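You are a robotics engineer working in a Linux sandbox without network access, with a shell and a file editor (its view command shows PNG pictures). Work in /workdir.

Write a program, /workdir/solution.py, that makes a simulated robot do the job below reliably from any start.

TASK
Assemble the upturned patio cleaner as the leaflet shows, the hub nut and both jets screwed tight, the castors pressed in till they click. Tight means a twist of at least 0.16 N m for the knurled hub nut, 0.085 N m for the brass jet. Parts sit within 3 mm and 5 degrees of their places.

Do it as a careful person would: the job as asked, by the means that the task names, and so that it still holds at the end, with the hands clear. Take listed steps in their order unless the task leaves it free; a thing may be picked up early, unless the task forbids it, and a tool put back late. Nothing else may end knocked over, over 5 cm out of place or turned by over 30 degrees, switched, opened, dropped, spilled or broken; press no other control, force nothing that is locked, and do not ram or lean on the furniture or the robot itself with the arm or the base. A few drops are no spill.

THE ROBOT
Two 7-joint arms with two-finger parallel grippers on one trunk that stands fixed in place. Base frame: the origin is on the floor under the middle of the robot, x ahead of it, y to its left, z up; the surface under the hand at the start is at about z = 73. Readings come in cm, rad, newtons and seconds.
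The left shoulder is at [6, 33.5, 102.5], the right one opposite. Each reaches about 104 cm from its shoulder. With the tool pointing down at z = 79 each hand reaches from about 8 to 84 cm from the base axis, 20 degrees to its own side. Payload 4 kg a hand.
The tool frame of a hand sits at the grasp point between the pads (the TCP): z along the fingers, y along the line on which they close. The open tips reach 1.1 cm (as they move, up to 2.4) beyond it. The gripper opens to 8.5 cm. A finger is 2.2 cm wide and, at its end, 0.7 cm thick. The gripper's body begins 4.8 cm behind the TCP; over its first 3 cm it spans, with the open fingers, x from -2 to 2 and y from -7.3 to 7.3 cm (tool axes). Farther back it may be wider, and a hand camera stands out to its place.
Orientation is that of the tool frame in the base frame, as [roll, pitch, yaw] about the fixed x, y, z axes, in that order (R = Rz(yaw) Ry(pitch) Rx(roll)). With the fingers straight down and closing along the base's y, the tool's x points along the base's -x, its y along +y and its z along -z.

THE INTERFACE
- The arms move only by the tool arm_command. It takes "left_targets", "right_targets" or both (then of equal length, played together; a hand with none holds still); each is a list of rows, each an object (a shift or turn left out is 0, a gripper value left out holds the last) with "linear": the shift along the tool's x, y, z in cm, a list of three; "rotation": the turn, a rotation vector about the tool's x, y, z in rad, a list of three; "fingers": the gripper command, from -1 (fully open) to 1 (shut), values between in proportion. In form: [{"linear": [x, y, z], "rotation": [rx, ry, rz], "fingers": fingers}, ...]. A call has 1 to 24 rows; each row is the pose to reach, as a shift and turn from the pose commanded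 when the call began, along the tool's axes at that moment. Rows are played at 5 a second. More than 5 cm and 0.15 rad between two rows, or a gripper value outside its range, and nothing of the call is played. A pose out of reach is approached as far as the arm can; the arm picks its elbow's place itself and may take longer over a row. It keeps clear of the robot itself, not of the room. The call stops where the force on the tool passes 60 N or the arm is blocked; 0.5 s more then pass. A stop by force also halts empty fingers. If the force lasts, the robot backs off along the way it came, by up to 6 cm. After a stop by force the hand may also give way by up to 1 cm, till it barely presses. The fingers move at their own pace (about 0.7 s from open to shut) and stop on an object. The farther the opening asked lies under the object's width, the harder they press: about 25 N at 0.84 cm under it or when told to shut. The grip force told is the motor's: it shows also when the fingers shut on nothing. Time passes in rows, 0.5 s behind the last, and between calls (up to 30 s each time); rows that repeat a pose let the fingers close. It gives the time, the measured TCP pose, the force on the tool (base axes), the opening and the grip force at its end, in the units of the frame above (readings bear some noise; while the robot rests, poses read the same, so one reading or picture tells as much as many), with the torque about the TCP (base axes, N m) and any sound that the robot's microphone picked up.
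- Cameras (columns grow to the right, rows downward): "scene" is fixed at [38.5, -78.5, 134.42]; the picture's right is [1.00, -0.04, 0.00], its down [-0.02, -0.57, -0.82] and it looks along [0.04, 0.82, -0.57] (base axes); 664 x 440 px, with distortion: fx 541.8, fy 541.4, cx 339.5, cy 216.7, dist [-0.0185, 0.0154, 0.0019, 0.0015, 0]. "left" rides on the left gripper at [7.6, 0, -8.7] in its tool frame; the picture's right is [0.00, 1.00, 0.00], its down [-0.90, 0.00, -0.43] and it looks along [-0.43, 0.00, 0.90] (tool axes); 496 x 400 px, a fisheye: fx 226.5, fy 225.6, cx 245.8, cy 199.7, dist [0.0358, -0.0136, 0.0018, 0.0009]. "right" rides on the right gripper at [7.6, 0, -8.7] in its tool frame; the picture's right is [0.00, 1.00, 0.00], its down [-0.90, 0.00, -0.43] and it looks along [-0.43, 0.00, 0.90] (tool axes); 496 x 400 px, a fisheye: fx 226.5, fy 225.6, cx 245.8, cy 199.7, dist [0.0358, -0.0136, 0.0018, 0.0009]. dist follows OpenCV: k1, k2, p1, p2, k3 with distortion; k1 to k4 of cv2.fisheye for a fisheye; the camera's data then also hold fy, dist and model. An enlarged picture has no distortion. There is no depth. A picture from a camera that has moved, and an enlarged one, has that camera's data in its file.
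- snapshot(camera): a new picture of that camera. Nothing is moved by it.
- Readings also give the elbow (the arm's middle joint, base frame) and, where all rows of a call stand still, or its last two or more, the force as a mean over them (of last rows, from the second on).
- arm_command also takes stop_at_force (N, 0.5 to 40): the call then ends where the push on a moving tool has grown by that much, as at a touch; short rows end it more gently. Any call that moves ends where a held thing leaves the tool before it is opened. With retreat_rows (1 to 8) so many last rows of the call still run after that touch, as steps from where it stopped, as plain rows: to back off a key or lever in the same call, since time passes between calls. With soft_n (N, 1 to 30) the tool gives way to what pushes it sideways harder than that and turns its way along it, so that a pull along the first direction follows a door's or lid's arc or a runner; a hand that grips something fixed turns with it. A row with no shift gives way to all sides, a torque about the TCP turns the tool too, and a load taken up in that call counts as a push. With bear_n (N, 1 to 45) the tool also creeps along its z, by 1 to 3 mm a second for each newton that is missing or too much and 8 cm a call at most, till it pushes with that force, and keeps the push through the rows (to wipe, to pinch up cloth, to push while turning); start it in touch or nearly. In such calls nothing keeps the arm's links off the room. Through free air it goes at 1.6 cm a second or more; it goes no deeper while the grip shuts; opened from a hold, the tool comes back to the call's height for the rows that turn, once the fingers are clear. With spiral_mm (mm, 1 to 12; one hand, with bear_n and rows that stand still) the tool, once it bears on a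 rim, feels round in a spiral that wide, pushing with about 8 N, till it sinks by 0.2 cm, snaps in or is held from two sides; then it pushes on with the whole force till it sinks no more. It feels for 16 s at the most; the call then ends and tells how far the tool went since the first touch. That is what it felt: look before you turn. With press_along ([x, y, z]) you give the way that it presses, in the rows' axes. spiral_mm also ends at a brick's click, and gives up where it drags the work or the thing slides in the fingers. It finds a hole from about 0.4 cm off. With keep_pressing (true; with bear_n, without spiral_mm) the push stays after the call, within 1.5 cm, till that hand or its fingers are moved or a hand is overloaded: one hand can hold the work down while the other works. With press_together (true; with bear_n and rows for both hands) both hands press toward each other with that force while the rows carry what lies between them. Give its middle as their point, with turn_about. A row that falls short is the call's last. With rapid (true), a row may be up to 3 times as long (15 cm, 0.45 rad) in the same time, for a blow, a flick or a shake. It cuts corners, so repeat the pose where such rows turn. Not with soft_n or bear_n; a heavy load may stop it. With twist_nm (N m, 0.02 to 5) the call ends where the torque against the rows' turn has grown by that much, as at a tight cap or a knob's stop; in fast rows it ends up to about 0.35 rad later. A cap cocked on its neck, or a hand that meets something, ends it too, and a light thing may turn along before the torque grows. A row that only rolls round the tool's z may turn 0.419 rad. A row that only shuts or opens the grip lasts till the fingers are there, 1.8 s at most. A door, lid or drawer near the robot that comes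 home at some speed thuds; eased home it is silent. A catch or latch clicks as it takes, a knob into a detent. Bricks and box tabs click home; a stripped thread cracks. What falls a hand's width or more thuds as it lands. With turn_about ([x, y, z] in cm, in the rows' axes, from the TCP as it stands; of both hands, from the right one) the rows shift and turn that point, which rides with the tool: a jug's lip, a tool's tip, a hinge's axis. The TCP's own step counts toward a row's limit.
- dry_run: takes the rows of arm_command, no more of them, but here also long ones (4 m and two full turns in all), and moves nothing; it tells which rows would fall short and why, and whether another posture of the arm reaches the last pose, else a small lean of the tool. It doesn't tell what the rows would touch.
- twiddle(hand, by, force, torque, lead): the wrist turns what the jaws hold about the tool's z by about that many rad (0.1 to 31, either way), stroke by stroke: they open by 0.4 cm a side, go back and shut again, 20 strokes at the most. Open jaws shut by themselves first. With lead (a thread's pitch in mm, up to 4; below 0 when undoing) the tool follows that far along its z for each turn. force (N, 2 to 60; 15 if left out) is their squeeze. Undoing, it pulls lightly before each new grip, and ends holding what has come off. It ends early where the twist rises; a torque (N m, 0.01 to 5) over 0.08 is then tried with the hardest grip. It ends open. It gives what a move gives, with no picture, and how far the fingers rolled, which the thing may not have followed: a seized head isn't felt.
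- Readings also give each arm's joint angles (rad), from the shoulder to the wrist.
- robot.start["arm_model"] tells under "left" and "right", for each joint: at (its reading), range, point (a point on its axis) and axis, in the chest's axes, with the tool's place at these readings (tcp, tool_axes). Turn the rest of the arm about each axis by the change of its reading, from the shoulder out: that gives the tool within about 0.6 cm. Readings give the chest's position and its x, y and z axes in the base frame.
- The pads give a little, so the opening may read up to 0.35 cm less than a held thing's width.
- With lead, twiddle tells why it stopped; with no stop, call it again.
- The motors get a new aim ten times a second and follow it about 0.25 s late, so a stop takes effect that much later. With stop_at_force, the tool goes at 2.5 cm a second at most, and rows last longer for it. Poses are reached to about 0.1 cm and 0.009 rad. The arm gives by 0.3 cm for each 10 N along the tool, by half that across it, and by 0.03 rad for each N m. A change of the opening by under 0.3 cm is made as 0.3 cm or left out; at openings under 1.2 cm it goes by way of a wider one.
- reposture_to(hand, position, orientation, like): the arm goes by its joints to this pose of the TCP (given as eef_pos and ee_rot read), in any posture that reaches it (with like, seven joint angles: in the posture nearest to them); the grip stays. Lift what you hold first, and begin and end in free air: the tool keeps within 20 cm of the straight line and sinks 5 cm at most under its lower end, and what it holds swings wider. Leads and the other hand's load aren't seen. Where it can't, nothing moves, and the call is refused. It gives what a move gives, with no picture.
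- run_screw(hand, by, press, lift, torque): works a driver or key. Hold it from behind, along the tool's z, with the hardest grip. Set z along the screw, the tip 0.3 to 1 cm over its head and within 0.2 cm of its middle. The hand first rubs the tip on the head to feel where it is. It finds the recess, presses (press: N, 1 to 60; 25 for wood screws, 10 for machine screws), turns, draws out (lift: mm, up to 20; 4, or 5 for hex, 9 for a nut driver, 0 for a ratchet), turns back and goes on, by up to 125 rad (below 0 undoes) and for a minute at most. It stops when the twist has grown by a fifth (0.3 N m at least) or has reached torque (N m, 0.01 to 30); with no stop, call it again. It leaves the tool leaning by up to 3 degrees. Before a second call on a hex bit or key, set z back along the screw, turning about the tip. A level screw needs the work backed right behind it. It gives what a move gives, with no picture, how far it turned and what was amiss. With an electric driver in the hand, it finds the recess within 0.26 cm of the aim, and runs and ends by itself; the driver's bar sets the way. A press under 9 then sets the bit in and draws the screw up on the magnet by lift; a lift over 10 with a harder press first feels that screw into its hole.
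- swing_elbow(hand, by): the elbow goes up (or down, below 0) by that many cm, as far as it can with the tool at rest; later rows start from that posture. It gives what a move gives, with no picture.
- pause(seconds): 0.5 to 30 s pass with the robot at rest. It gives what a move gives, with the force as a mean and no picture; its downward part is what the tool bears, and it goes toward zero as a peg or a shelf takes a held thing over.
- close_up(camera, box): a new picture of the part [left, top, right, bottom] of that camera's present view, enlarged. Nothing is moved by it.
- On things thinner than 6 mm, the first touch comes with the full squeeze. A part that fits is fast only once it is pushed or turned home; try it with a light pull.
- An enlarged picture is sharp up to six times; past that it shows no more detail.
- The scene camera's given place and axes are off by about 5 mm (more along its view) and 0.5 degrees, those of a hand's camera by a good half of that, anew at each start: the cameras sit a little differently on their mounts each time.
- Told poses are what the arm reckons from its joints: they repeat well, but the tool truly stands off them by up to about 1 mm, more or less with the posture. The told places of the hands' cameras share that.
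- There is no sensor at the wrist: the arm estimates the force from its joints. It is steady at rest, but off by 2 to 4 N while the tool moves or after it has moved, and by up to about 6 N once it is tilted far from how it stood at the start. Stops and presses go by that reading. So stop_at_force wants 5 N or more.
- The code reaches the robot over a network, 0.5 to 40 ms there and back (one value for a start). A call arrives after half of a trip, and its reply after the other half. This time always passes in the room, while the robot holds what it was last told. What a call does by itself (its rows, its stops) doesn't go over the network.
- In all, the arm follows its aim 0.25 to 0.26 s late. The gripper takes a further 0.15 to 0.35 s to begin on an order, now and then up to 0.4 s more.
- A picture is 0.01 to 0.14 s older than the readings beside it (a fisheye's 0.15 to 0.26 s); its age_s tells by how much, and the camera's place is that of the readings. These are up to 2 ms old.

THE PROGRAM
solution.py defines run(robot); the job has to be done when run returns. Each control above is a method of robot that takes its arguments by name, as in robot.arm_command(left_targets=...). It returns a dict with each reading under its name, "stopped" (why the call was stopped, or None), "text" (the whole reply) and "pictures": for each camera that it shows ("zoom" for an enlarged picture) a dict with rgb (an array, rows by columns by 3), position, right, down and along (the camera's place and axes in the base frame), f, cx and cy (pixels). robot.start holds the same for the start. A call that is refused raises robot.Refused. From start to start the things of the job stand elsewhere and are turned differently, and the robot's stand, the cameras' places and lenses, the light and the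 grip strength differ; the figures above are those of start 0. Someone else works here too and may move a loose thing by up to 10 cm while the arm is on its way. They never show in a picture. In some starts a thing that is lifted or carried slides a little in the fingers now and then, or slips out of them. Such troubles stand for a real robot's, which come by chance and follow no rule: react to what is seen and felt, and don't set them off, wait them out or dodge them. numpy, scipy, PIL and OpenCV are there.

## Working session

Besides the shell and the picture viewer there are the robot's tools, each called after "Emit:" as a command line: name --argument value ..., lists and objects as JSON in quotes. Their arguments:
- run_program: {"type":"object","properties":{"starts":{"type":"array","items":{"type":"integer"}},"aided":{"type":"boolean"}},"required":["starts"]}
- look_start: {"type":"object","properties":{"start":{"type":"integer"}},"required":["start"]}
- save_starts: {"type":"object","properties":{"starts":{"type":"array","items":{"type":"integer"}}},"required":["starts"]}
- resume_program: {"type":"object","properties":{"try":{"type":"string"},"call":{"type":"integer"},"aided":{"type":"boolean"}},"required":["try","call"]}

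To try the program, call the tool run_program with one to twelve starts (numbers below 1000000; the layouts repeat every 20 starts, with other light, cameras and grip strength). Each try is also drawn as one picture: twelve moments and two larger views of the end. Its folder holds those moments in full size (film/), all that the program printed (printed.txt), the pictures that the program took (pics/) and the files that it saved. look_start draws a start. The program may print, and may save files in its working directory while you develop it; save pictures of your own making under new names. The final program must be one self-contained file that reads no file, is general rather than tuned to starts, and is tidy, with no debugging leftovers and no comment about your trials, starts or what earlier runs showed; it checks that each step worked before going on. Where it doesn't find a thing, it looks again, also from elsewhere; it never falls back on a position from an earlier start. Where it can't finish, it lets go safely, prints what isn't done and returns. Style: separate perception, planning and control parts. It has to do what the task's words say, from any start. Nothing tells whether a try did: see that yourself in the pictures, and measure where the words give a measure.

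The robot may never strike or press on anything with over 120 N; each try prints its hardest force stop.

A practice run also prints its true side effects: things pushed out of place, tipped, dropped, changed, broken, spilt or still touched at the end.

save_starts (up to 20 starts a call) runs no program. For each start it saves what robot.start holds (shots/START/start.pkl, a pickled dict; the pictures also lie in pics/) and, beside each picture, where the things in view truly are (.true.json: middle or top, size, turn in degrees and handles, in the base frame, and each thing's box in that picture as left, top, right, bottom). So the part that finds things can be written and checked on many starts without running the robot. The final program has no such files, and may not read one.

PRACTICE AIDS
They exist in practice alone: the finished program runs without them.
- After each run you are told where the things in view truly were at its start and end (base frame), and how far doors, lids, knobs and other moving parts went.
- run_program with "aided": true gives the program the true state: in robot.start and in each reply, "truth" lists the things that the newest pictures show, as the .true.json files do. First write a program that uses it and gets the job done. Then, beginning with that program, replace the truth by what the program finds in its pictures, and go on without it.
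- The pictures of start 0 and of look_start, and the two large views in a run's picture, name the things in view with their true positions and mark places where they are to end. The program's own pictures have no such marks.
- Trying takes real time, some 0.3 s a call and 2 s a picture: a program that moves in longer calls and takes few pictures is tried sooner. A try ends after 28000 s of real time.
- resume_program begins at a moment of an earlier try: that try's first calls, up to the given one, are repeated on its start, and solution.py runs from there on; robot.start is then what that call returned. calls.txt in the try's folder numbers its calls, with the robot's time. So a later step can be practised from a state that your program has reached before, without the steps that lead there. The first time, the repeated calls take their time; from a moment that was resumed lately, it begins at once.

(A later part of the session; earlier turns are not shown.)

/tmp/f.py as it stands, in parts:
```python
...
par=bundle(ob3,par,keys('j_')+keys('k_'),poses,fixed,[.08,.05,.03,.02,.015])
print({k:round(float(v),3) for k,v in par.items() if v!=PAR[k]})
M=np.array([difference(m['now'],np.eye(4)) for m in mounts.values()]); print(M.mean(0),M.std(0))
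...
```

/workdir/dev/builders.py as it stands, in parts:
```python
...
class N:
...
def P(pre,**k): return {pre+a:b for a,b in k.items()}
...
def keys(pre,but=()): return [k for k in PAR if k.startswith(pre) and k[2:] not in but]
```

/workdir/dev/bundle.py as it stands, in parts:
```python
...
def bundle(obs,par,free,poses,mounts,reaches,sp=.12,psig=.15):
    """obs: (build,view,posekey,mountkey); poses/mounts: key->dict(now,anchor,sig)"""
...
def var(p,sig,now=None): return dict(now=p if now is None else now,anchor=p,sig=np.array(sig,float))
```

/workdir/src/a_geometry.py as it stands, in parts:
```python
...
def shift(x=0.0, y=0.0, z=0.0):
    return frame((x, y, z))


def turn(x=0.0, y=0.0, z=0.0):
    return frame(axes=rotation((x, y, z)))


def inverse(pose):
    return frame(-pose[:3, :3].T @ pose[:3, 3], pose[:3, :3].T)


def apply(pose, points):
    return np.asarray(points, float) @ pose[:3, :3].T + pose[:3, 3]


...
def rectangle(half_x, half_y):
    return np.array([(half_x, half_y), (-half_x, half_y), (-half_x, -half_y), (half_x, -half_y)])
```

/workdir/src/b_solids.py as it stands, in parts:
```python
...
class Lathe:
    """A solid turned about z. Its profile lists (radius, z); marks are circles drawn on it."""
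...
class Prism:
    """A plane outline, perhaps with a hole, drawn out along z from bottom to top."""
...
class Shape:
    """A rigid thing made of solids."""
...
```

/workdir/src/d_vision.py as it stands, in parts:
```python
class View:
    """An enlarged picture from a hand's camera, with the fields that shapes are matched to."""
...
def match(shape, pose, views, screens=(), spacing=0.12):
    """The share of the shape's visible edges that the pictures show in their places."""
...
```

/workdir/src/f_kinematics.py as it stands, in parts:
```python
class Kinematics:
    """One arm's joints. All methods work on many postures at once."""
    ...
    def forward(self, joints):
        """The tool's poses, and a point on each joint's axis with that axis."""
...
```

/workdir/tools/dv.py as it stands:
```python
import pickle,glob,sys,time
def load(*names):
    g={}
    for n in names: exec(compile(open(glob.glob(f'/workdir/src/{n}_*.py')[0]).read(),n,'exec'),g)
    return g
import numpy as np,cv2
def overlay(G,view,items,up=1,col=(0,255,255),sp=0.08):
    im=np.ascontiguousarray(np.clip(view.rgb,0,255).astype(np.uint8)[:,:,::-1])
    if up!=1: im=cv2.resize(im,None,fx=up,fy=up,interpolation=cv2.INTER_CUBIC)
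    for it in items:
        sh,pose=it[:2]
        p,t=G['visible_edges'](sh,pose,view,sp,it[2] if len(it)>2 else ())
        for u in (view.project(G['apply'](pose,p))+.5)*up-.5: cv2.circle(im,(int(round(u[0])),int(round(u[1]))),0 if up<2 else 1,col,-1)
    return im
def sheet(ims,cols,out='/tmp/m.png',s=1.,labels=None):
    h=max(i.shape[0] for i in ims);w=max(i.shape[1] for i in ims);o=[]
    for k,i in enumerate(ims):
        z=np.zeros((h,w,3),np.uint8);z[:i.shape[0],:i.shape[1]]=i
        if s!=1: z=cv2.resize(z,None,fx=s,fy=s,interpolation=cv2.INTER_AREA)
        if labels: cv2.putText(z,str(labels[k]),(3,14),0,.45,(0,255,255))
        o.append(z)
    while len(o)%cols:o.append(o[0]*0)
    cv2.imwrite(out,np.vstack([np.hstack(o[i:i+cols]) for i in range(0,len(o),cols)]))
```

```bash
cd /workdir && sed -i 's/if v!=PAR\[k\]/if v!=PAR.get(k)/' /tmp/f.py && time python3 /tmp/f.py; cat dev/x.py; cat solution.py | tail -60
```

```text
{'f_yo': 4.421, 'f_sq': -0.072, 'f_zo': 1.154, 'f_zs': 2.459, 'f_a2': 1.401, 'f_L': 3.749, 'f_t1': 0.155, 'f_t2': 0.5, 'f_sz': 0.199, 'f_bz': 0.578, 'f_by': 1.268, 'b_h': 1.256, 'b_c': 0.079, 'b_a': 1.031, 'b_b': 1.327, 'c_h': 0.757, 'n_ro': 1.382, 'n_rt': 1.209, 'h_fz': 0.352, 'h_cr': 2.201, 'h_ct': 1.733, 'h_ci': 1.623, 'h_cf': 1.152, 'h_sz': 3.233, 'h_kz': 4.352, 'h_tz': 5.427, 'r_bx': 1.439, 'r_by': 1.138, 'r_h': 1.174, 'r_r': 0.966, 'r_h2': 1.204, 'r_L': 7.79, 'j_r': 0.533, 'j_a': 0.639, 'j_R': 0.926, 'j_b': 1.6, 'j_n': 0.46, 'j_t': 1.948, 'k_r': 0.393, 'k_sz': 2.035, 'k_cr': 1.1, 'k_cz': 2.635, 'k_m1': 0.416, 'k_m2': 0.648, 'k_wx': -0.79, 'k_wz': 4.307, 'k_wr': 1.511, 'k_ww': 0.526, 'k_wc': 0.034, 'k_wd': 0.138, 'k_hr': 0.929, 'k_p0': 0.865, 'k_p1': 0.866, 'k_f0': -0.844, 'k_f1': 0.749, 'k_f2x': -0.438, 'k_f2z': 4.815, 'k_f3x': -1.127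, 'k_f3z': 4.809, 'k_f4x': -1.335, 'k_f4z': 4.216}
[ 0.061  0.035  0.03  -0.     0.001  0.   ] [0.157 0.256 0.38  0.002 0.002 0.002]
[0.92, 0.92, 0.92, 0.91, 0.88, 0.9, 0.87, 0.9, 0.92, 0.89, 0.92, 0.82, 0.87, 0.93, 0.85, 0.87, 0.86, 0.89, 0.9]
brg [0. 0. 0.] [0. 0. 0.] [0.56 0.44 0.69 0.42 0.52 0.75 0.45 0.49 0.38 0.75]
col [0. 0. 0.] [0. 0. 0.] [0.63 0.45 0.62 0.61 0.74 0.51 0.83 0.43 0.92]
nut [ 0. -0.  0.] [0. 0. 0.] [0.66 0.17 0.44 0.21 0.31 0.4  0.34 0.73 0.25 0.61]
hub [0. 0. 0.] [0. 0. 0.] [0.75 0.61 0.76 0.41 0.58 0.51 0.35 0.35 0.87 0.38 0.54]
bar [0. 0. 0.] [0. 0. 0.] [0.52 0.48 0.59 0.37 0.71 0.43 0.61 0.58 0.53 0.61]
jet [0.039 0.024 0.001] [0.053 0.06  0.01 ] [0.71 0.77 0.78 0.72 0.65 0.78 0.76 0.73 0.29 0.75 0.73 0.77 0.76 0.8  0.77 0.8  0.73 0.73]
castor [ 0.006 -0.009  0.005] [0.034 0.031 0.016] [0.62 0.68 0.52 0.62 0.58 0.56 0.62 0.46 0.56 0.25 0.6  0.61 0.6  0.58 0.69 0.55 0.53 0.69 0.69 0.69 0.67 0.61 0.63 0.65 0.64 0.63 0.63 0.68 0.66 0.56 0.62 0.64 0.62
 0.68 0.52 0.61 0.6 ]
[ 0.049 -0.998 -0.028  1.071] [0.027 0.001 0.017 0.023] 0.0
import time,pickle
def tool(position,yaw=0.,tilt=0.): return shift(*position)@turn(z=yaw)@frame(axes=np.diag([-1.,1,-1]))@turn(y=tilt)
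def tipz(gap): return np.interp(gap,[0,1.05,2.1,3.25,4.25,5.9,8.5],[2.38,2.41,2.4,2.3,2.2,1.88,1.1])
class X:
    def __init__(s,robot,model):
        s.r=robot; s.last=robot.start; s.truth=robot.start.get('truth',[]); s.log=[]
        s.k={h:Kinematics(model[h],shift(0,0,102.48),1) for h in ('left','right')}
    def pose(s,h): return frame(s.last[h+'_eef_pos'],Rotation.from_euler('xyz',s.last[h+'_ee_rot']).as_matrix())
    def call(s,name,**k):
        t=time.time(); r=getattr(s.r,name)(**k); s.dt=time.time()-t
        if 'left_eef_pos' in r: s.last=r
        s.truth=r.get('truth',s.truth)
        return r
    def go(s,h,T):
        q,m=s.k[h].solve([T]); q0=np.array(s.last[h+'_joint angles'])
        n=math.ceil(abs(q[0]-q0)[:6].max()/.7+1e-6)
        for i in range(1,n+1):
            qi=q0+(q[0]-q0)*i/n; Ti=T if i==n else s.k[h].forward(qi[None])[0][0]
            r=s.call('reposture_to',hand=h,position=Ti[:3,3].tolist(),orientation=Rotation.from_matrix(Ti[:3,:3]).as_euler('xyz').tolist(),like=qi.tolist())
        print('go',h,'margin',m.round(2),'err',difference(s.pose(h),T).round(3),'dq',(np.array(r[h+'_joint angles'])-q[0]).round(2),r['clock'],round(s.dt,2),r['stopped'])
    def line(s,h,T,step=3.,rstep=.12,hold=0,f=None,**k):
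        while True:
            D=inverse(s.pose(h))@T; d=D[:3,3]; w=rotation_vector(D)
            n=max(1,math.ceil(max(np.linalg.norm(d)/step,np.linalg.norm(w)/rstep))); m=min(n,24-hold)
            rows=[dict(linear=(d*i/n).tolist(),rotation=(w*i/n).tolist()) for i in range(1,m+1)]
            rows+=[dict(rows[-1]) for _ in range(hold)]
            if f is not None:
                for x in rows: x['fingers']=f
            r=s.call('arm_command',**{h+'_targets':rows},**k)
            if m==n or r['stopped']: return r
    def up(s,h,dz,**k): return s.line(h,shift(z=dz)@s.pose(h),**k)
    def fine(s,h,T):
        for i in range(3):
            s.line(h,T,hold=1); e=difference(s.pose(h),T)
            if abs(e[:3]).max()<.025 and abs(e[3:]).max()<.003: break
        print(' fine',i,e.round(3))
    def grip(s,h,gap,n=1):
        return s.call('arm_command',**{h+'_targets':[dict(fingers=float(np.clip(1-gap/4.25,-1,1)))]*n})
    def zoom(s,cam,pt,half,tag=''):
        T=s.pose(cam); pos=apply(T,[7.64,0,-8.66]); ax=np.array([[0,1,0],[-.9027,0,-.4303],[-.4303,0,.9027]])@T[:3,:3].T
        q=ax@(np.array(pt)-pos); rr=np.hypot(*q[:2]); th=math.atan2(rr,q[2]); u=226*th*(1+.0358*th**2-.0136*th**4)*q[:2]/max(rr,1e-9)+[245.8,199.7]
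        r=s.call('close_up',camera=cam,box=[max(0,int(u[0]-half)),max(0,int(u[1]-half)),min(496,int(u[0]+half)),min(400,int(u[1]+half))]); z=r['pictures']['zoom']
        s.log.append(dict(tag=tag,hand=cam,pic=z,truth=s.truth,last={k:v for k,v in s.last.items() if k not in('pictures','truth')})); pickle.dump(s.log,open('log.pkl','wb'))
        return z
    def inhand(s,h,tag='',half=70): s.zoom(h,apply(s.pose(h),[0,0,2.5]),half,tag)
    def show(s,h,tag='',name=None):
        r=s.last; extra=[l for l in r['text'].split('\n') if not l.startswith(('left_','right_','clock','chest')) and 'joints allow' not in l]
        print(tag,r['clock'],r[h+'_eef_pos'],r[h+'_ee_rot'],'F',r[h+'_wrist_force'],'T',r[h+'_torque'],'gap',r[h+'_finger_gap'],r[h+'_gripper_force'],extra,round(s.dt,2))
        if name: print('    ',[(t['centre'],t['yaw'],t['tilt']) for t in s.truth if name in t['name']])
def lying(centre,yawdeg,mid,height):
    P=shift(*centre[:2],73+height)@turn(z=math.radians(yawdeg))@turn(x=math.pi/2)
    return P@shift(*-np.array(mid))
def tilted(P,point,theta,gap,ahead,clear=.12):
    d=unit(-P[:3,2]*(1,1,0)); c=apply(P,point)-ahead*d; c[2]=73+clear
    return tool(c,heading(-d),theta)@shift(1.1,0,-tipz(gap))
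def bestyaw(x,h,pos,held,pref=None):
    ys=np.arange(0,6.28,.15); Ts=[shift(*pos)@turn(z=y)@inverse(held) for y in ys]
    q,m=x.k[h].solve(Ts)
    sc=np.minimum(m,.5)+(0 if pref is None else np.array([.3*(-T[:3,2]@pref) for T in Ts]))
    i=sc.argmax(); print('yaw',ys[i],'margin',m[i],'lean to',-Ts[i][:3,2].round(2)); return Ts[i]
def near(x,name,p):
    ts=[t for t in x.truth if name in t['name']]
    if not ts: return None
    t=min(ts,key=lambda t:np.linalg.norm(np.array(t['centre'][:2])-p[:2])); return t['centre'],t['yaw'],t['tilt']
    def grip(s,h,gap,n=1):
        return s.call('arm_command',**{h+'_targets':[dict(fingers=float(np.clip(1-gap/4.25,-1,1)))]*n})
    def zoom(s,cam,pt,half,tag=''):
        T=s.pose(cam); pos=apply(T,[7.64,0,-8.66]); ax=np.array([[0,1,0],[-.9027,0,-.4303],[-.4303,0,.9027]])@T[:3,:3].T
        q=ax@(np.array(pt)-pos); rr=np.hypot(*q[:2]); th=math.atan2(rr,q[2]); u=226*th*(1+.0358*th**2-.0136*th**4)*q[:2]/max(rr,1e-9)+[245.8,199.7]
        r=s.call('close_up',camera=cam,box=[max(0,int(u[0]-half)),max(0,int(u[1]-half)),min(496,int(u[0]+half)),min(400,int(u[1]+half))]); z=r['pictures']['zoom']
        s.log.append(dict(tag=tag,hand=cam,pic=z,truth=s.truth,last={k:v for k,v in s.last.items() if k not in('pictures','truth')})); pickle.dump(s.log,open('log.pkl','wb'))
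        return z
    def inhand(s,h,tag='',half=70): s.zoom(h,apply(s.pose(h),[0,0,2.5]),half,tag)
    def show(s,h,tag='',name=None):
        r=s.last; extra=[l for l in r['text'].split('\n') if not l.startswith(('left_','right_','clock','chest')) and 'joints allow' not in l]
        print(tag,r['clock'],r[h+'_eef_pos'],r[h+'_ee_rot'],'F',r[h+'_wrist_force'],'T',r[h+'_torque'],'gap',r[h+'_finger_gap'],r[h+'_gripper_force'],extra,round(s.dt,2))
        if name: print('    ',[(t['centre'],t['yaw'],t['tilt']) for t in s.truth if name in t['name']])
def lying(centre,yawdeg,mid,height):
    P=shift(*centre[:2],73+height)@turn(z=math.radians(yawdeg))@turn(x=math.pi/2)
    return P@shift(*-np.array(mid))
def tilted(P,point,theta,gap,ahead,clear=.12):
    d=unit(-P[:3,2]*(1,1,0)); c=apply(P,point)-ahead*d; c[2]=73+clear
    return tool(c,heading(-d),theta)@shift(1.1,0,-tipz(gap))
def bestyaw(x,h,pos,held,pref=None):
    ys=np.arange(0,6.28,.15); Ts=[shift(*pos)@turn(z=y)@inverse(held) for y in ys]
    q,m=x.k[h].solve(Ts)
    sc=np.minimum(m,.5)+(0 if pref is None else np.array([.3*(-T[:3,2]@pref) for T in Ts]))
    i=sc.argmax(); print('yaw',ys[i],'margin',m[i],'lean to',-Ts[i][:3,2].round(2)); return Ts[i]
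def near(x,name,p):
    ts=[t for t in x.truth if name in t['name']]
    if not ts: return None
    t=min(ts,key=lambda t:np.linalg.norm(np.array(t['centre'][:2])-p[:2])); return t['centre'],t['yaw'],t['tilt']
def run(robot):
    import builtins,io,contextlib
    x=X(robot,robot.start['arm_model']); known={}
    def pic(h,box,tag):
        r=x.call('close_up',camera=h,box=box)
        x.log.append(dict(tag=tag,hand=h,pic=r['pictures']['zoom'],truth=x.truth,last={k:v for k,v in x.last.items() if k not in('pictures','truth')}))
    def zoom(h,pt,rad,tag):
        T=x.pose(h); pos=apply(T,[7.64,0,-8.66]); half=max(30,226*rad/np.linalg.norm(pos-pt)); ax=np.array([[0,1,0],[-.9027,0,-.4303],[-.4303,0,.9027]])@T[:3,:3].T
        q=ax@(np.array(pt)-pos); rr=np.hypot(*q[:2]); th=math.atan2(rr,q[2]); u=226*th*(1+.0358*th**2-.0136*th**4)*q[:2]/max(rr,1e-9)+[245.8,199.7]
        pic(h,[max(0,int(u[0]-half)),max(0,int(u[1]-half)),min(496,int(u[0]+half)),min(400,int(u[1]+half))],tag)
    def settle(h): x.call('pause',seconds=.5)
    names=('bearing','collar','spray bar','hub nut','brass jet','castor')
    park={'left':tool([36,44,103],math.pi),'right':tool([36,-44,103],math.pi)}
    with contextlib.redirect_stdout(io.StringIO()):
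      x.go('right',park['right'])
      for h,ys in (('left',(30,11)),('right',(-27,-8))):
        seen=[]
        for i,(cx,cy) in enumerate([(33,ys[0]),(57,ys[0]),(57,ys[1]),(33,ys[1])]):
            x.go(h,tool([cx-7.6,cy,98],math.pi)); settle(h); pic(h,[133,0,358,225],'survey')
            for t in list(x.truth):
                if 'size' in t and abs(t['centre'][0]-cx)<=12.5+(t['centre'][0]>60)*5 and abs(t['centre'][1]-cy)<=9.6+(abs(t['centre'][1])>30)*6:
                    zoom(h,t['centre'],4.5 if max(t['size'])<9 or 'deck' in t['name'] else 11,'far '+t['name'])
                    if any(n in t['name'] for n in names) or 'deck' in t['name']: seen.append(t)
            if i in(1,3):
                for s in(-1,1): zoom(h,apply(x.pose(h),[0,s*4.6,.3]),2.6,'open')
                x.grip(h,0,3); zoom(h,apply(x.pose(h),[0,0,1.2]),2.6,'shut'); x.grip(h,8.5,3)
        for t in seen:
            c=np.array(t['centre']); yaw=(.4 if h=='left' else -.4) if c[0]>50 else (2.5 if h=='left' else -2.5)
            x.go(h,tool([c[0],c[1],92],yaw)); x.line(h,tool([c[0],c[1],85 if 'deck' in t['name'] else 83],yaw),hold=2); zoom(h,c,4.5 if max(t['size'])<9 or 'deck' in t['name'] else 11,'near '+t['name']); x.log[-1]['was']=t
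            x.up(h,9)
        x.go(h,park[h])
    pickle.dump(x.log,open('log.pkl','wb'))
real	1m41.875s
user	1m47.553s
sys	0m3.361s
```

View /tmp/m.png

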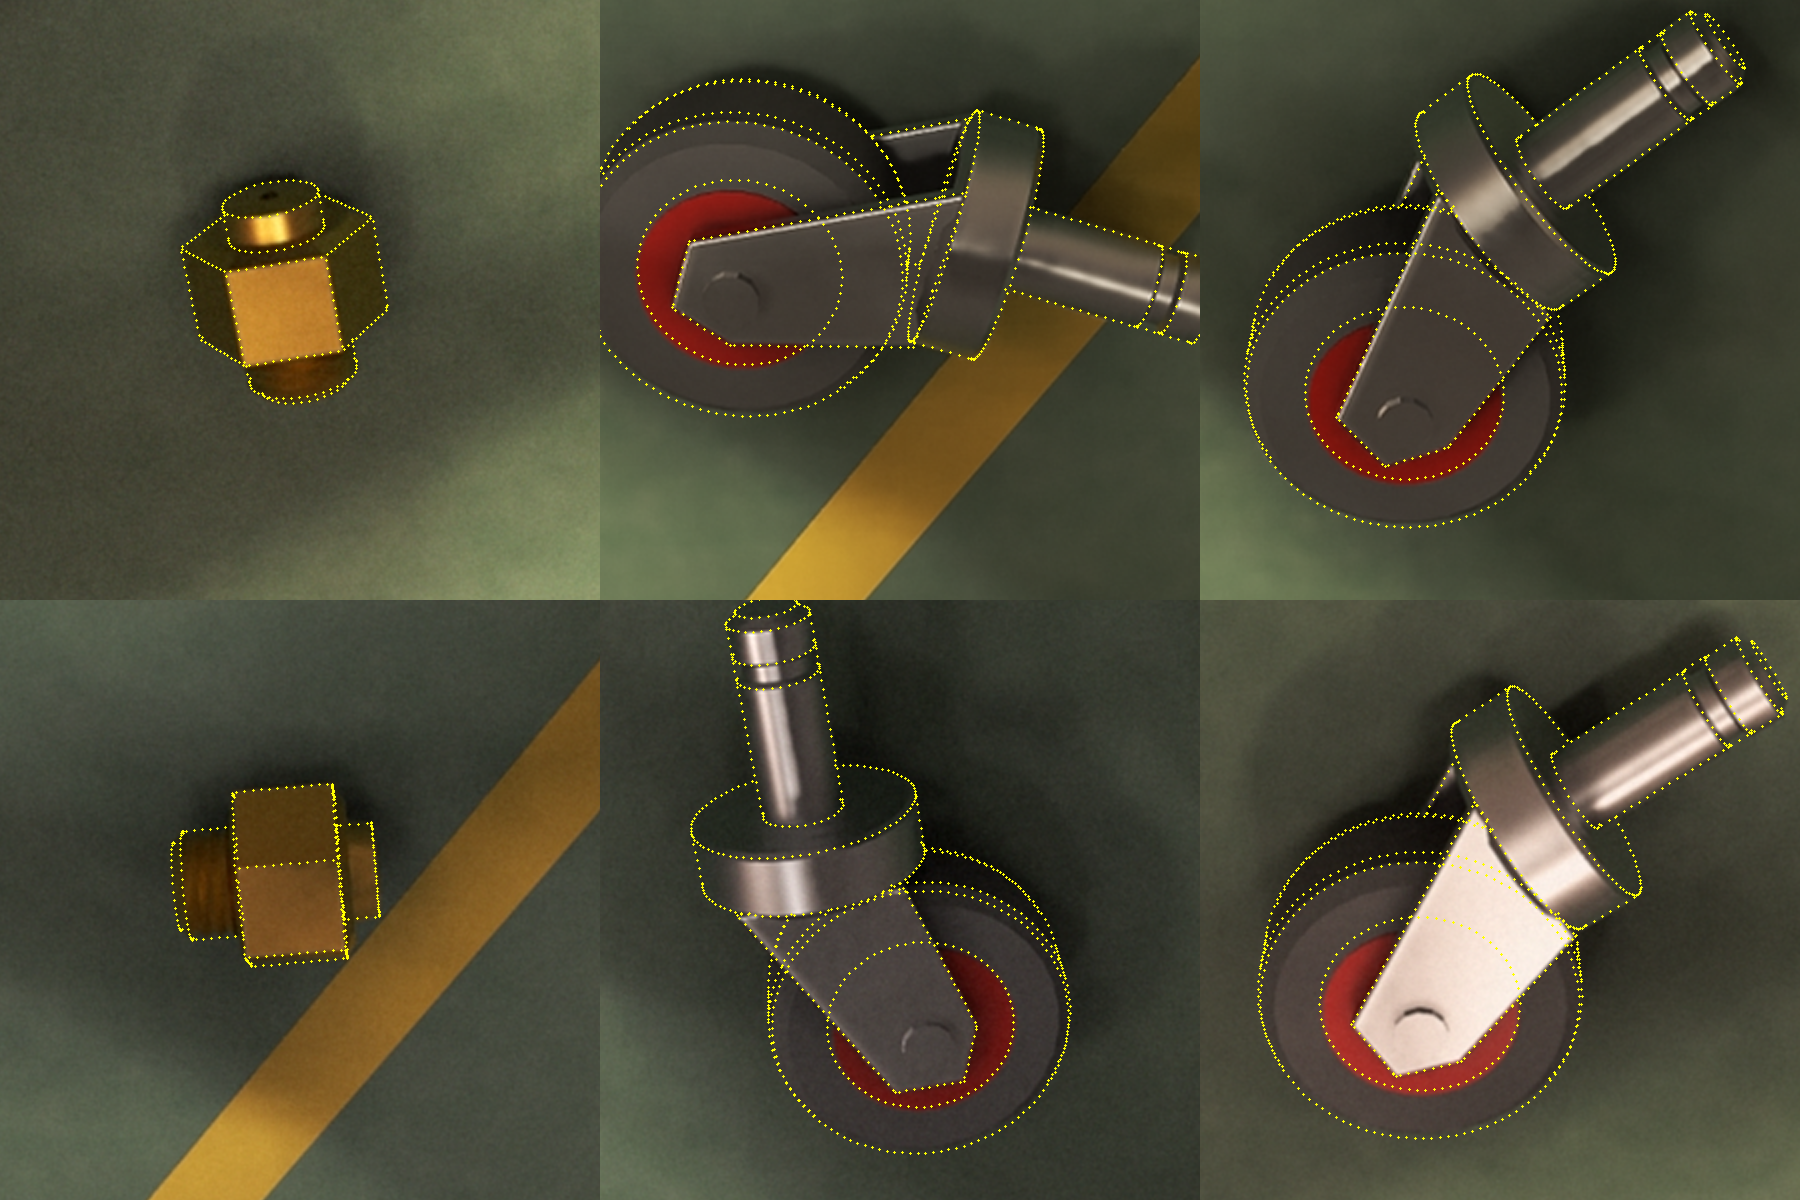

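```bash
cd /workdir && cat > /tmp/g.py <<'E'
exec(open('/workdir/dev/bundle.py').read())
for s,o in((4,'/tmp/m.png'),):
    L=[l for l in log(s) if l['tag']=='survey']
    L=[L[i] for i in (1,2,6,5,0,3,7,4)]
    sheet([l['pic']['rgb'][:,:,::-1] for l in L],4,o)
    print(L[0]['pic']['f'],L[0]['pic']['cx'],L[0]['pic']['cy'],L[0]['pic']['position'])
    T={}
    for l in L:
        for t in l['truth']: T[t['name']]=t
    for t in T.values(): print({k:v for k,v in t.items() if k in('name','centre','size','yaw','tilt')})
E
python3 /tmp/g.py
```

```text
332.0 248.7 448.7 [ 57.05  30.04 106.63]
{'name': 'patio cleaner deck', 'centre': [43.7, 8.4, 75.9], 'size': [22.5, 22.5, 5.8], 'yaw': -90.0, 'tilt': 0}
{'name': 'ball bearing', 'centre': [35.4, 34.2, 73.6], 'size': [3.2, 3.2, 1.3], 'yaw': -16.0, 'tilt': 0}
{'name': 'seal collar', 'centre': [40.5, 28.5, 73.4], 'size': [2.8, 2.8, 0.8], 'yaw': 24.0, 'tilt': 0}
{'name': 'spray bar', 'centre': [27.9, 28.7, 73.6], 'size': [17.6, 2.4, 1.2], 'yaw': -97.0, 'tilt': 0}
{'name': 'knurled hub nut', 'centre': [54.9, 34.0, 73.7], 'size': [2.8, 2.8, 1.5], 'yaw': 27.0, 'tilt': 0}
{'name': 'castor', 'centre': [51.4, -6.5, 76.2], 'size': [3.4, 2.2, 5.8], 'yaw': -67.0, 'tilt': 0}
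{'name': 'brass jet', 'centre': [58.6, 5.1, 73.8], 'size': [1.8, 1.6, 2.0], 'yaw': 33.0, 'tilt': 90}
{'name': 'grease tin', 'centre': [48.5, 42.3, 73.8], 'size': [5.0, 5.0, 1.7], 'yaw': -75.0, 'tilt': 0}
{'name': 'alloy pump head', 'centre': [31.0, -47.0, 75.5], 'size': [21.0, 4.8, 4.9], 'yaw': -90.0, 'tilt': 0}
{'name': 'seal retainer', 'centre': [38.1, -30.7, 73.5], 'size': [3.2, 3.2, 1.0], 'yaw': -90.0, 'tilt': 0}
{'name': 'brown mailer right inner wall', 'centre': [33.7, 43.7, 73.1]}
{'name': 'leaflet', 'centre': [73.7, 1.4, 86.3], 'size': [42.0, 19.3, 26.5], 'yaw': -87.0, 'tilt': 0}
{'name': 'hollow dowel', 'centre': [51.5, -30.5, 73.6], 'size': [1.5, 1.5, 1.2], 'yaw': -90.0, 'tilt': 0}
{'name': 'cup seal', 'centre': [37.9, -24.1, 73.4], 'size': [2.8, 2.8, 0.8], 'yaw': -90.0, 'tilt': 0}
{'name': 'brown mailer right wall top', 'centre': [33.7, 46.7, 73.1]}
{'name': 'brown mailer right front ear', 'centre': [26.4, 51.0, 73.1]}
{'name': 'brown mailer right outer wall', 'centre': [33.7, 49.8, 73.1]}
{'name': 'brown mailer right back ear', 'centre': [41.0, 51.0, 73.1]}
```

View /tmp/m.png

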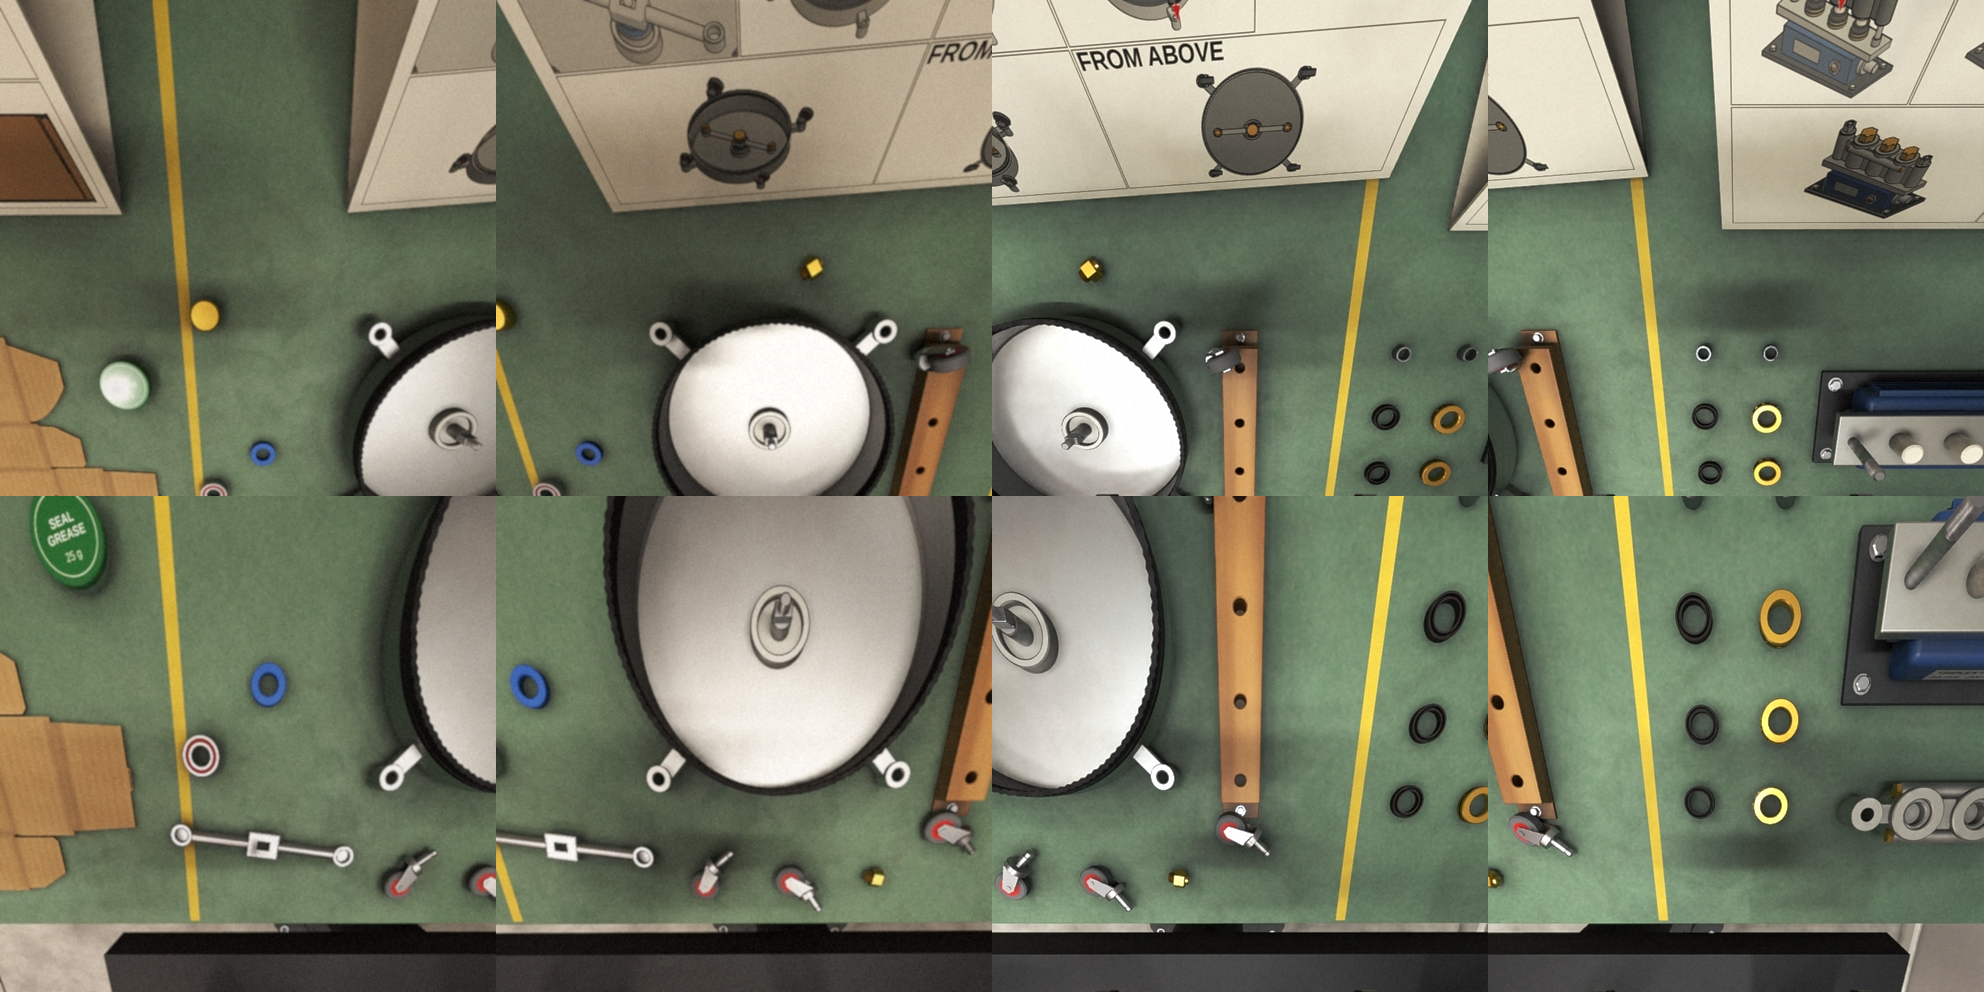

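```bash
cd /workdir && cat > /tmp/g.py <<'E'
exec(open('/workdir/dev/bundle.py').read())
I=[];lab=[]
for s in range(1,11):
    for l in log(s):
        t=l.get('was')
        if t and t['name']=='castor' and t['centre'][2]!=74.0:
            I.append(l['pic']['rgb'][:,:,::-1]); lab.append(f"{s} {t['centre']} {t['yaw']} {t['tilt']}"); print(lab[-1])
sheet(I,4,labels=lab)
E
python3 /tmp/g.py
```

```text
1 [59.1, -9.2, 74.2] 154.0 98
1 [36.1, -10.2, 74.3] -11.0 100
4 [51.4, -6.5, 76.2] -67.0 0
5 [39.5, -6.1, 76.2] -112.0 9
```

View /tmp/m.png

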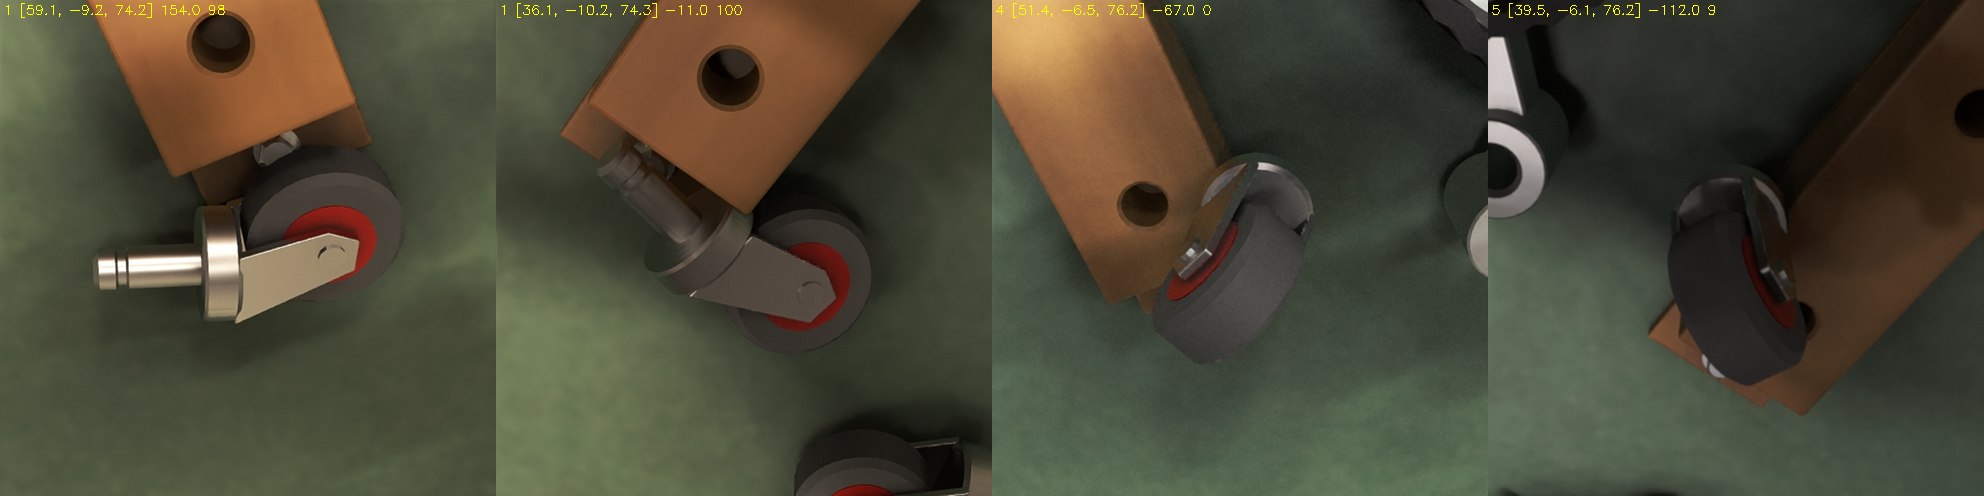

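```bash
cd /workdir && cat > /tmp/g.py <<'E'
exec(open('/workdir/dev/bundle.py').read())
np.set_printoptions(suppress=True,precision=2,linewidth=170)
S=pickle.load(open('shots/4/start.pkl','rb'))
print(S.keys())
m=S['arm_model']['left']
for k,v in m.items(): print(k,np.array(v))
exec(open('src/f_kinematics.py').read())
k=Kinematics(m,shift(0,0,102.48),1); P,pts,ax=k.forward(k.at[None]); print(apply(inverse(P[0]),pts[0]))
for s in range(20):
    S=pickle.load(open(f'shots/{s}/start.pkl','rb')); print(s,S['chest position'],np.round(S['chest axes'][0],3),S['left_eef_pos'],S['right_eef_pos'])
im=S['pictures']['scene']['rgb'][:,:,::-1]
sheet([cv2.resize(im,None,fx=2,fy=2)],1)
E
python3 /tmp/g.py
```

```text
dict_keys(['stopped', 'text', 'clock', 'left_eef_pos', 'left_ee_rot', 'left_wrist_force', 'left_torque', 'left_finger_gap', 'left_gripper_force', 'left_joint angles', 'left_elbow', 'right_eef_pos', 'right_ee_rot', 'right_wrist_force', 'right_torque', 'right_finger_gap', 'right_gripper_force', 'right_joint angles', 'right_elbow', 'chest position', 'chest axes', 'pictures', 'arm_model'])
at [ 2.19 -0.73  1.64  1.68  0.74  1.44  2.49]
range [[-3.05  3.05]
 [-2.2   2.2 ]
 [-3.05  3.05]
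 [ 0.03  2.53]
 [-3.05  3.05]
 [-2.04  2.04]
 [-3.05  3.05]]
point [[  6.    33.   -12.84]
 [  6.44  32.69   0.  ]
 [ 15.18  43.74  15.63]
 [ 23.17  54.77  31.68]
 [ 39.47  41.94  29.5 ]
 [ 47.86  35.62  28.17]
 [ 47.86  35.59  11.43]]
axis [[ 0.    0.   -1.  ]
 [ 0.81 -0.58  0.  ]
 [ 0.39  0.54  0.74]
 [ 0.38  0.64 -0.67]
 [ 0.79 -0.6  -0.13]
 [ 0.6   0.8  -0.  ]
 [ 0.   -0.   -1.  ]]
slides [False False False False False False False]
tcp [47.86 35.59 -2.78]
tool_axes [[-1. -0. -0.]
 [-0.  1. -0.]
 [ 0. -0. -1.]]
[[ 41.87  -2.43  10.05]
 [ 41.43  -2.75  -2.79]
 [ 32.65   8.26 -18.42]
 [ 24.61  19.26 -34.47]
 [  8.36   6.37 -32.28]
 [ -0.01   0.02 -30.95]
 [ -0.    -0.01 -14.21]]
0 [0.0, 0.01, 102.48] [1. 0. 0.] [50.7, 19.61, 99.0] [49.61, -22.32, 102.05]
1 [-0.01, -0.02, 102.48] [1. 0. 0.] [48.65, 33.76, 105.92] [53.19, -11.13, 100.89]
2 [-0.0, -0.01, 102.48] [1. 0. 0.] [44.18, 12.87, 108.66] [47.27, -26.86, 103.38]
3 [-0.0, -0.01, 102.49] [1. 0. 0.] [49.58, 22.23, 99.78] [43.57, -14.85, 108.31]
4 [0.0, -0.01, 102.48] [1. 0. 0.] [47.83, 35.59, 99.68] [53.32, -10.63, 101.0]
5 [0.01, -0.01, 102.48] [1. 0. 0.] [52.68, 32.16, 98.6] [44.61, -11.34, 104.42]
6 [-0.0, -0.01, 102.47] [1. 0. 0.] [48.8, 23.89, 103.52] [43.61, -14.77, 108.19]
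7 [-0.0, -0.02, 102.46] [1. 0. 0.] [45.28, 8.05, 107.4] [50.84, -36.65, 103.02]
8 [-0.01, -0.01, 102.48] [1. 0. 0.] [43.48, 14.93, 105.39] [51.64, -30.98, 98.74]
9 [0.0, -0.01, 102.46] [1. 0. 0.] [50.06, 21.23, 101.13] [53.56, -28.24, 100.72]
10 [-0.0, -0.01, 102.48] [1. 0. 0.] [47.1, 27.02, 106.58] [52.4, -14.13, 99.88]
11 [-0.01, -0.01, 102.47] [1. 0. 0.] [53.48, 9.65, 98.56] [52.55, -34.31, 102.14]
12 [-0.01, 0.0, 102.48] [1. 0. 0.] [48.84, 23.8, 107.26] [49.17, -23.05, 98.79]
13 [-0.01, -0.02, 102.47] [1. 0. 0.] [49.78, 21.68, 103.48] [50.19, -20.86, 98.09]
14 [0.0, 0.01, 102.49] [1. 0. 0.] [46.44, 28.22, 104.96] [43.89, -13.71, 106.27]
15 [-0.01, -0.01, 102.47] [1. 0. 0.] [50.11, 20.98, 103.63] [50.78, -19.34, 99.44]
16 [-0.01, -0.02, 102.47] [1. 0. 0.] [48.91, 23.67, 99.23] [52.35, -14.5, 103.45]
17 [-0.01, 0.02, 102.47] [1. 0. 0.] [52.03, 15.88, 100.31] [41.79, -19.16, 108.0]
18 [0.01, -0.0, 102.49] [1. 0. 0.] [48.84, 23.91, 102.94] [42.64, -17.17, 107.48]
19 [0.01, 0.01, 102.5] [1. 0. 0.] [51.16, 18.46, 102.18] [50.62, -19.8, 105.42]
```

View /tmp/m.png

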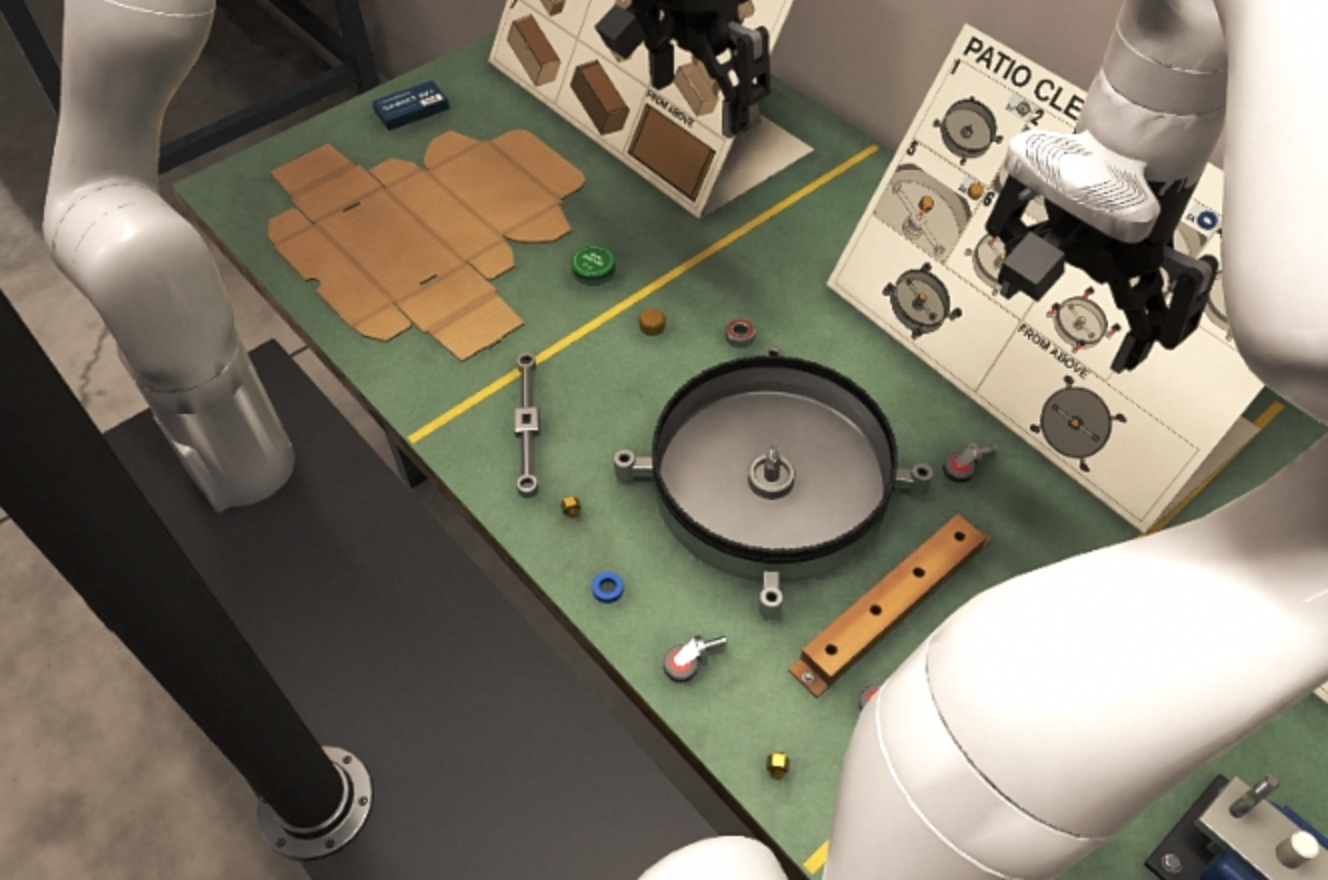

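```bash
cd /workdir && cat > /tmp/f2.py <<'E'
exec(open('/workdir/dev/builders.py').read())
par,M0=pickle.load(open('/tmp/mounts2.pkl','rb'))
def castor(p):
    g=N(p,'k_'); W=shift(g.wx,0,g.wz)@turn(x=math.pi/2)
    fork=[(g.f0,g.cz),(g.f1,g.cz),(g.f2x,g.f2z),(g.f3x,g.f3z),(g.f4x,g.f4z)]
    return Shape(Lathe([(0,0),(g.r-.1,0),(g.r,.1),(g.r,g.sz),(g.cr,g.sz),(g.cr,g.cz),(0,g.cz)],marks=[(g.r,g.m1),(g.r,g.m2)]),
      Lathe([(0,-g.ww),(g.wr-g.wc,-g.ww),(g.wr,-g.ww+g.wd),(g.wr,g.ww-g.wd),(g.wr-g.wc,g.ww),(0,g.ww)],W,marks=[(g.hr,g.ww),(g.hr,-g.ww)]),
      Prism(fork,g.p1-.13,g.p1,turn(x=math.pi/2)),Prism(fork,-g.p1,-g.p1+.13,turn(x=math.pi/2)))
par.update(k_ww=.63,k_wc=.16,k_wd=.22,k_p1=.87)
def deck(p):
    g=N(p,'d_'); S=[Lathe([(0,0),(g.ro,0),(g.ro,g.bz),(g.bo,g.bz),(g.bo,g.top),(g.bi,g.top),(g.bi,g.bz+.01),(g.ri,g.bz+.01),(g.ri,.35),(0,.35)]),
      Lathe([(0,.35),(2.2,.35),(2.2,1.73),(1.62,1.73),(1.62,1.15),(.733,1.15),(.733,3.23),(0,3.23)])]
    for k in range(4):
        A=turn(z=math.pi/4+k*math.pi/2)
        S.append(Lathe([(g.h,g.lb),(g.r,g.lb),(g.r,g.lt),(g.h+g.c,g.lt),(g.h,g.lt-g.c)],A@shift(g.R)))
        S.append(Prism(rectangle(1.25,g.aw),g.ab,g.at,A@shift(12.1)))
    return Shape(*S)
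def rack(p):
    g=N(p,'w_')
    return Shape(Prism(rectangle(g.x,g.y),g.fz,g.z),Prism(rectangle(g.fx,g.y),0,g.fz),*[Lathe([(g.r,g.z),(g.r,g.z+.001)],shift(k*g.s)) for k in(-1.5,-.5,.5,1.5)])
par.update(P('d_',ro=10.9,bz=4.4,bo=11.25,top=5.8,bi=10.75,ri=10.6,h=.425,lb=.53,r=1.,lt=2.95,c=.12,R=14.,aw=.68,ab=1.,at=2.27),**P('w_',x=9.6,y=1.6,z=2.2,fz=.3,fx=11.2,r=.5,s=5.4))
poses={};mounts={};oc=[];od=[];orr=[]
ry={1:(47.6,-11.3)}
for s in (1,2,4,6,7,9):
    for i,l in enumerate(log(s)):
        mk=(s,l['hand']); mounts[mk]=var(M0[mk],[1e-5]*6)
        if l['tag']=='survey':
            t=[t for ll in log(s) for t in ll['truth'] if 'deck' in t['name']][0] if (s,'d') not in poses else None
            if t: poses[s,'d']=var(shift(*t['centre'][:2],73)@turn(z=math.radians(t['yaw'])),[.1,.1,.01,1e-4,1e-4,.02])
            od.append((deck,View(l['pic']),(s,'d'),mk))
            if s==4:
                poses.setdefault((s,'r'),var(shift(43.2,-8.3,73),[1,1,.01,1e-4,1e-4,.05])); orr.append((rack,View(l['pic']),(s,'r'),mk))
        t=l.get('was')
        if t and t['name']=='castor' and t['centre'][2]==74.0 and s<7:
            Z=shift(*t['centre'][:2],73)@turn(z=math.radians(t['yaw']))
            p=Z@shift(z=1.02)@turn(x=math.pi/2+.03)@turn(z=math.pi+.05)@shift(.585,0,-2.885)
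            poses[s,i]=var(p,[.06,.06,.05,.05,.05,.03]); oc.append((castor,View(l['pic']),(s,i),mk))
        if t and s==4 and t['name']=='castor' and t['centre'][2]!=74.: orr.append((rack,View(l['pic']),(s,'r'),mk))
par=bundle(oc,par,keys('k_',('p0',)),poses,mounts,[.06,.04,.03,.02,.015])
R=np.array([poses[pk]['now'][2]-(0,0,0,73) for bb,v,pk,mk in oc]); print(np.median(R,0),R.std(0),np.round([match(b(par),poses[pk]['now'],[v]) for b,v,pk,mk in oc],2))
par=bundle(od,par,[k for k in par if k[:2]=='d_'],poses,mounts,[.15,.1,.06],sp=.3)
par=bundle(orr,par,[k for k in par if k[:2]=='w_'],poses,mounts,[.5,.3,.2,.1,.06],sp=.3,psig=.3)
print({k:round(float(v),3) for k,v in par.items() if k[:2] in('k_','d_','w_')}); print(poses[4,'r']['now'])
sheet([overlay(G,v,[(b(par),poses[pk]['now'])],2)[c:c+600,d:d+600] for (b,v,pk,mk),c,d in [(oc[0],200,200),(oc[3],200,200),(od[18],390,200),(od[19],100,200),(orr[7],100,200),(orr[-1],0,0)]],3)
E
time python3 /tmp/f2.py
```

```text
[ 0.006 -0.999 -0.027  1.082] [0.032 0.001 0.027 0.012] [0.75 0.74 0.62 0.71 0.61 0.55 0.53 0.61 0.25 0.72 0.39 0.48 0.68]
{'k_r': 0.395, 'k_sz': 2.058, 'k_cr': 1.104, 'k_cz': 2.62, 'k_m1': 0.409, 'k_m2': 0.644, 'k_wx': -0.764, 'k_wz': 4.32, 'k_wr': 1.431, 'k_ww': 0.57, 'k_wc': -0.0, 'k_wd': 0.0, 'k_hr': 0.964, 'k_p0': 0.865, 'k_p1': 0.942, 'k_f0': -0.863, 'k_f1': 0.712, 'k_f2x': -0.478, 'k_f2z': 4.805, 'k_f3x': -1.139, 'k_f3z': 4.776, 'k_f4x': -1.34, 'k_f4z': 4.175, 'd_ro': 11.055, 'd_bz': 4.473, 'd_bo': 11.271, 'd_top': 5.591, 'd_bi': 10.871, 'd_ri': 10.803, 'd_h': 0.417, 'd_lb': 0.513, 'd_r': 0.981, 'd_lt': 2.923, 'd_c': 0.001, 'd_R': 14.001, 'd_aw': 0.686, 'd_ab': 0.977, 'd_at': 2.264, 'w_x': 9.598, 'w_y': 1.701, 'w_z': 2.18, 'w_fz': -0.001, 'w_fx': 10.97, 'w_r': 1.118, 'w_s': 5.632}
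[[ 1.     0.     0.    42.62 ]
 [-0.     1.     0.    -8.089]
 [-0.    -0.     1.    73.   ]
 [ 0.     0.     0.     1.   ]]
real	0m44.716s
user	0m48.921s
sys	0m0.815s
```

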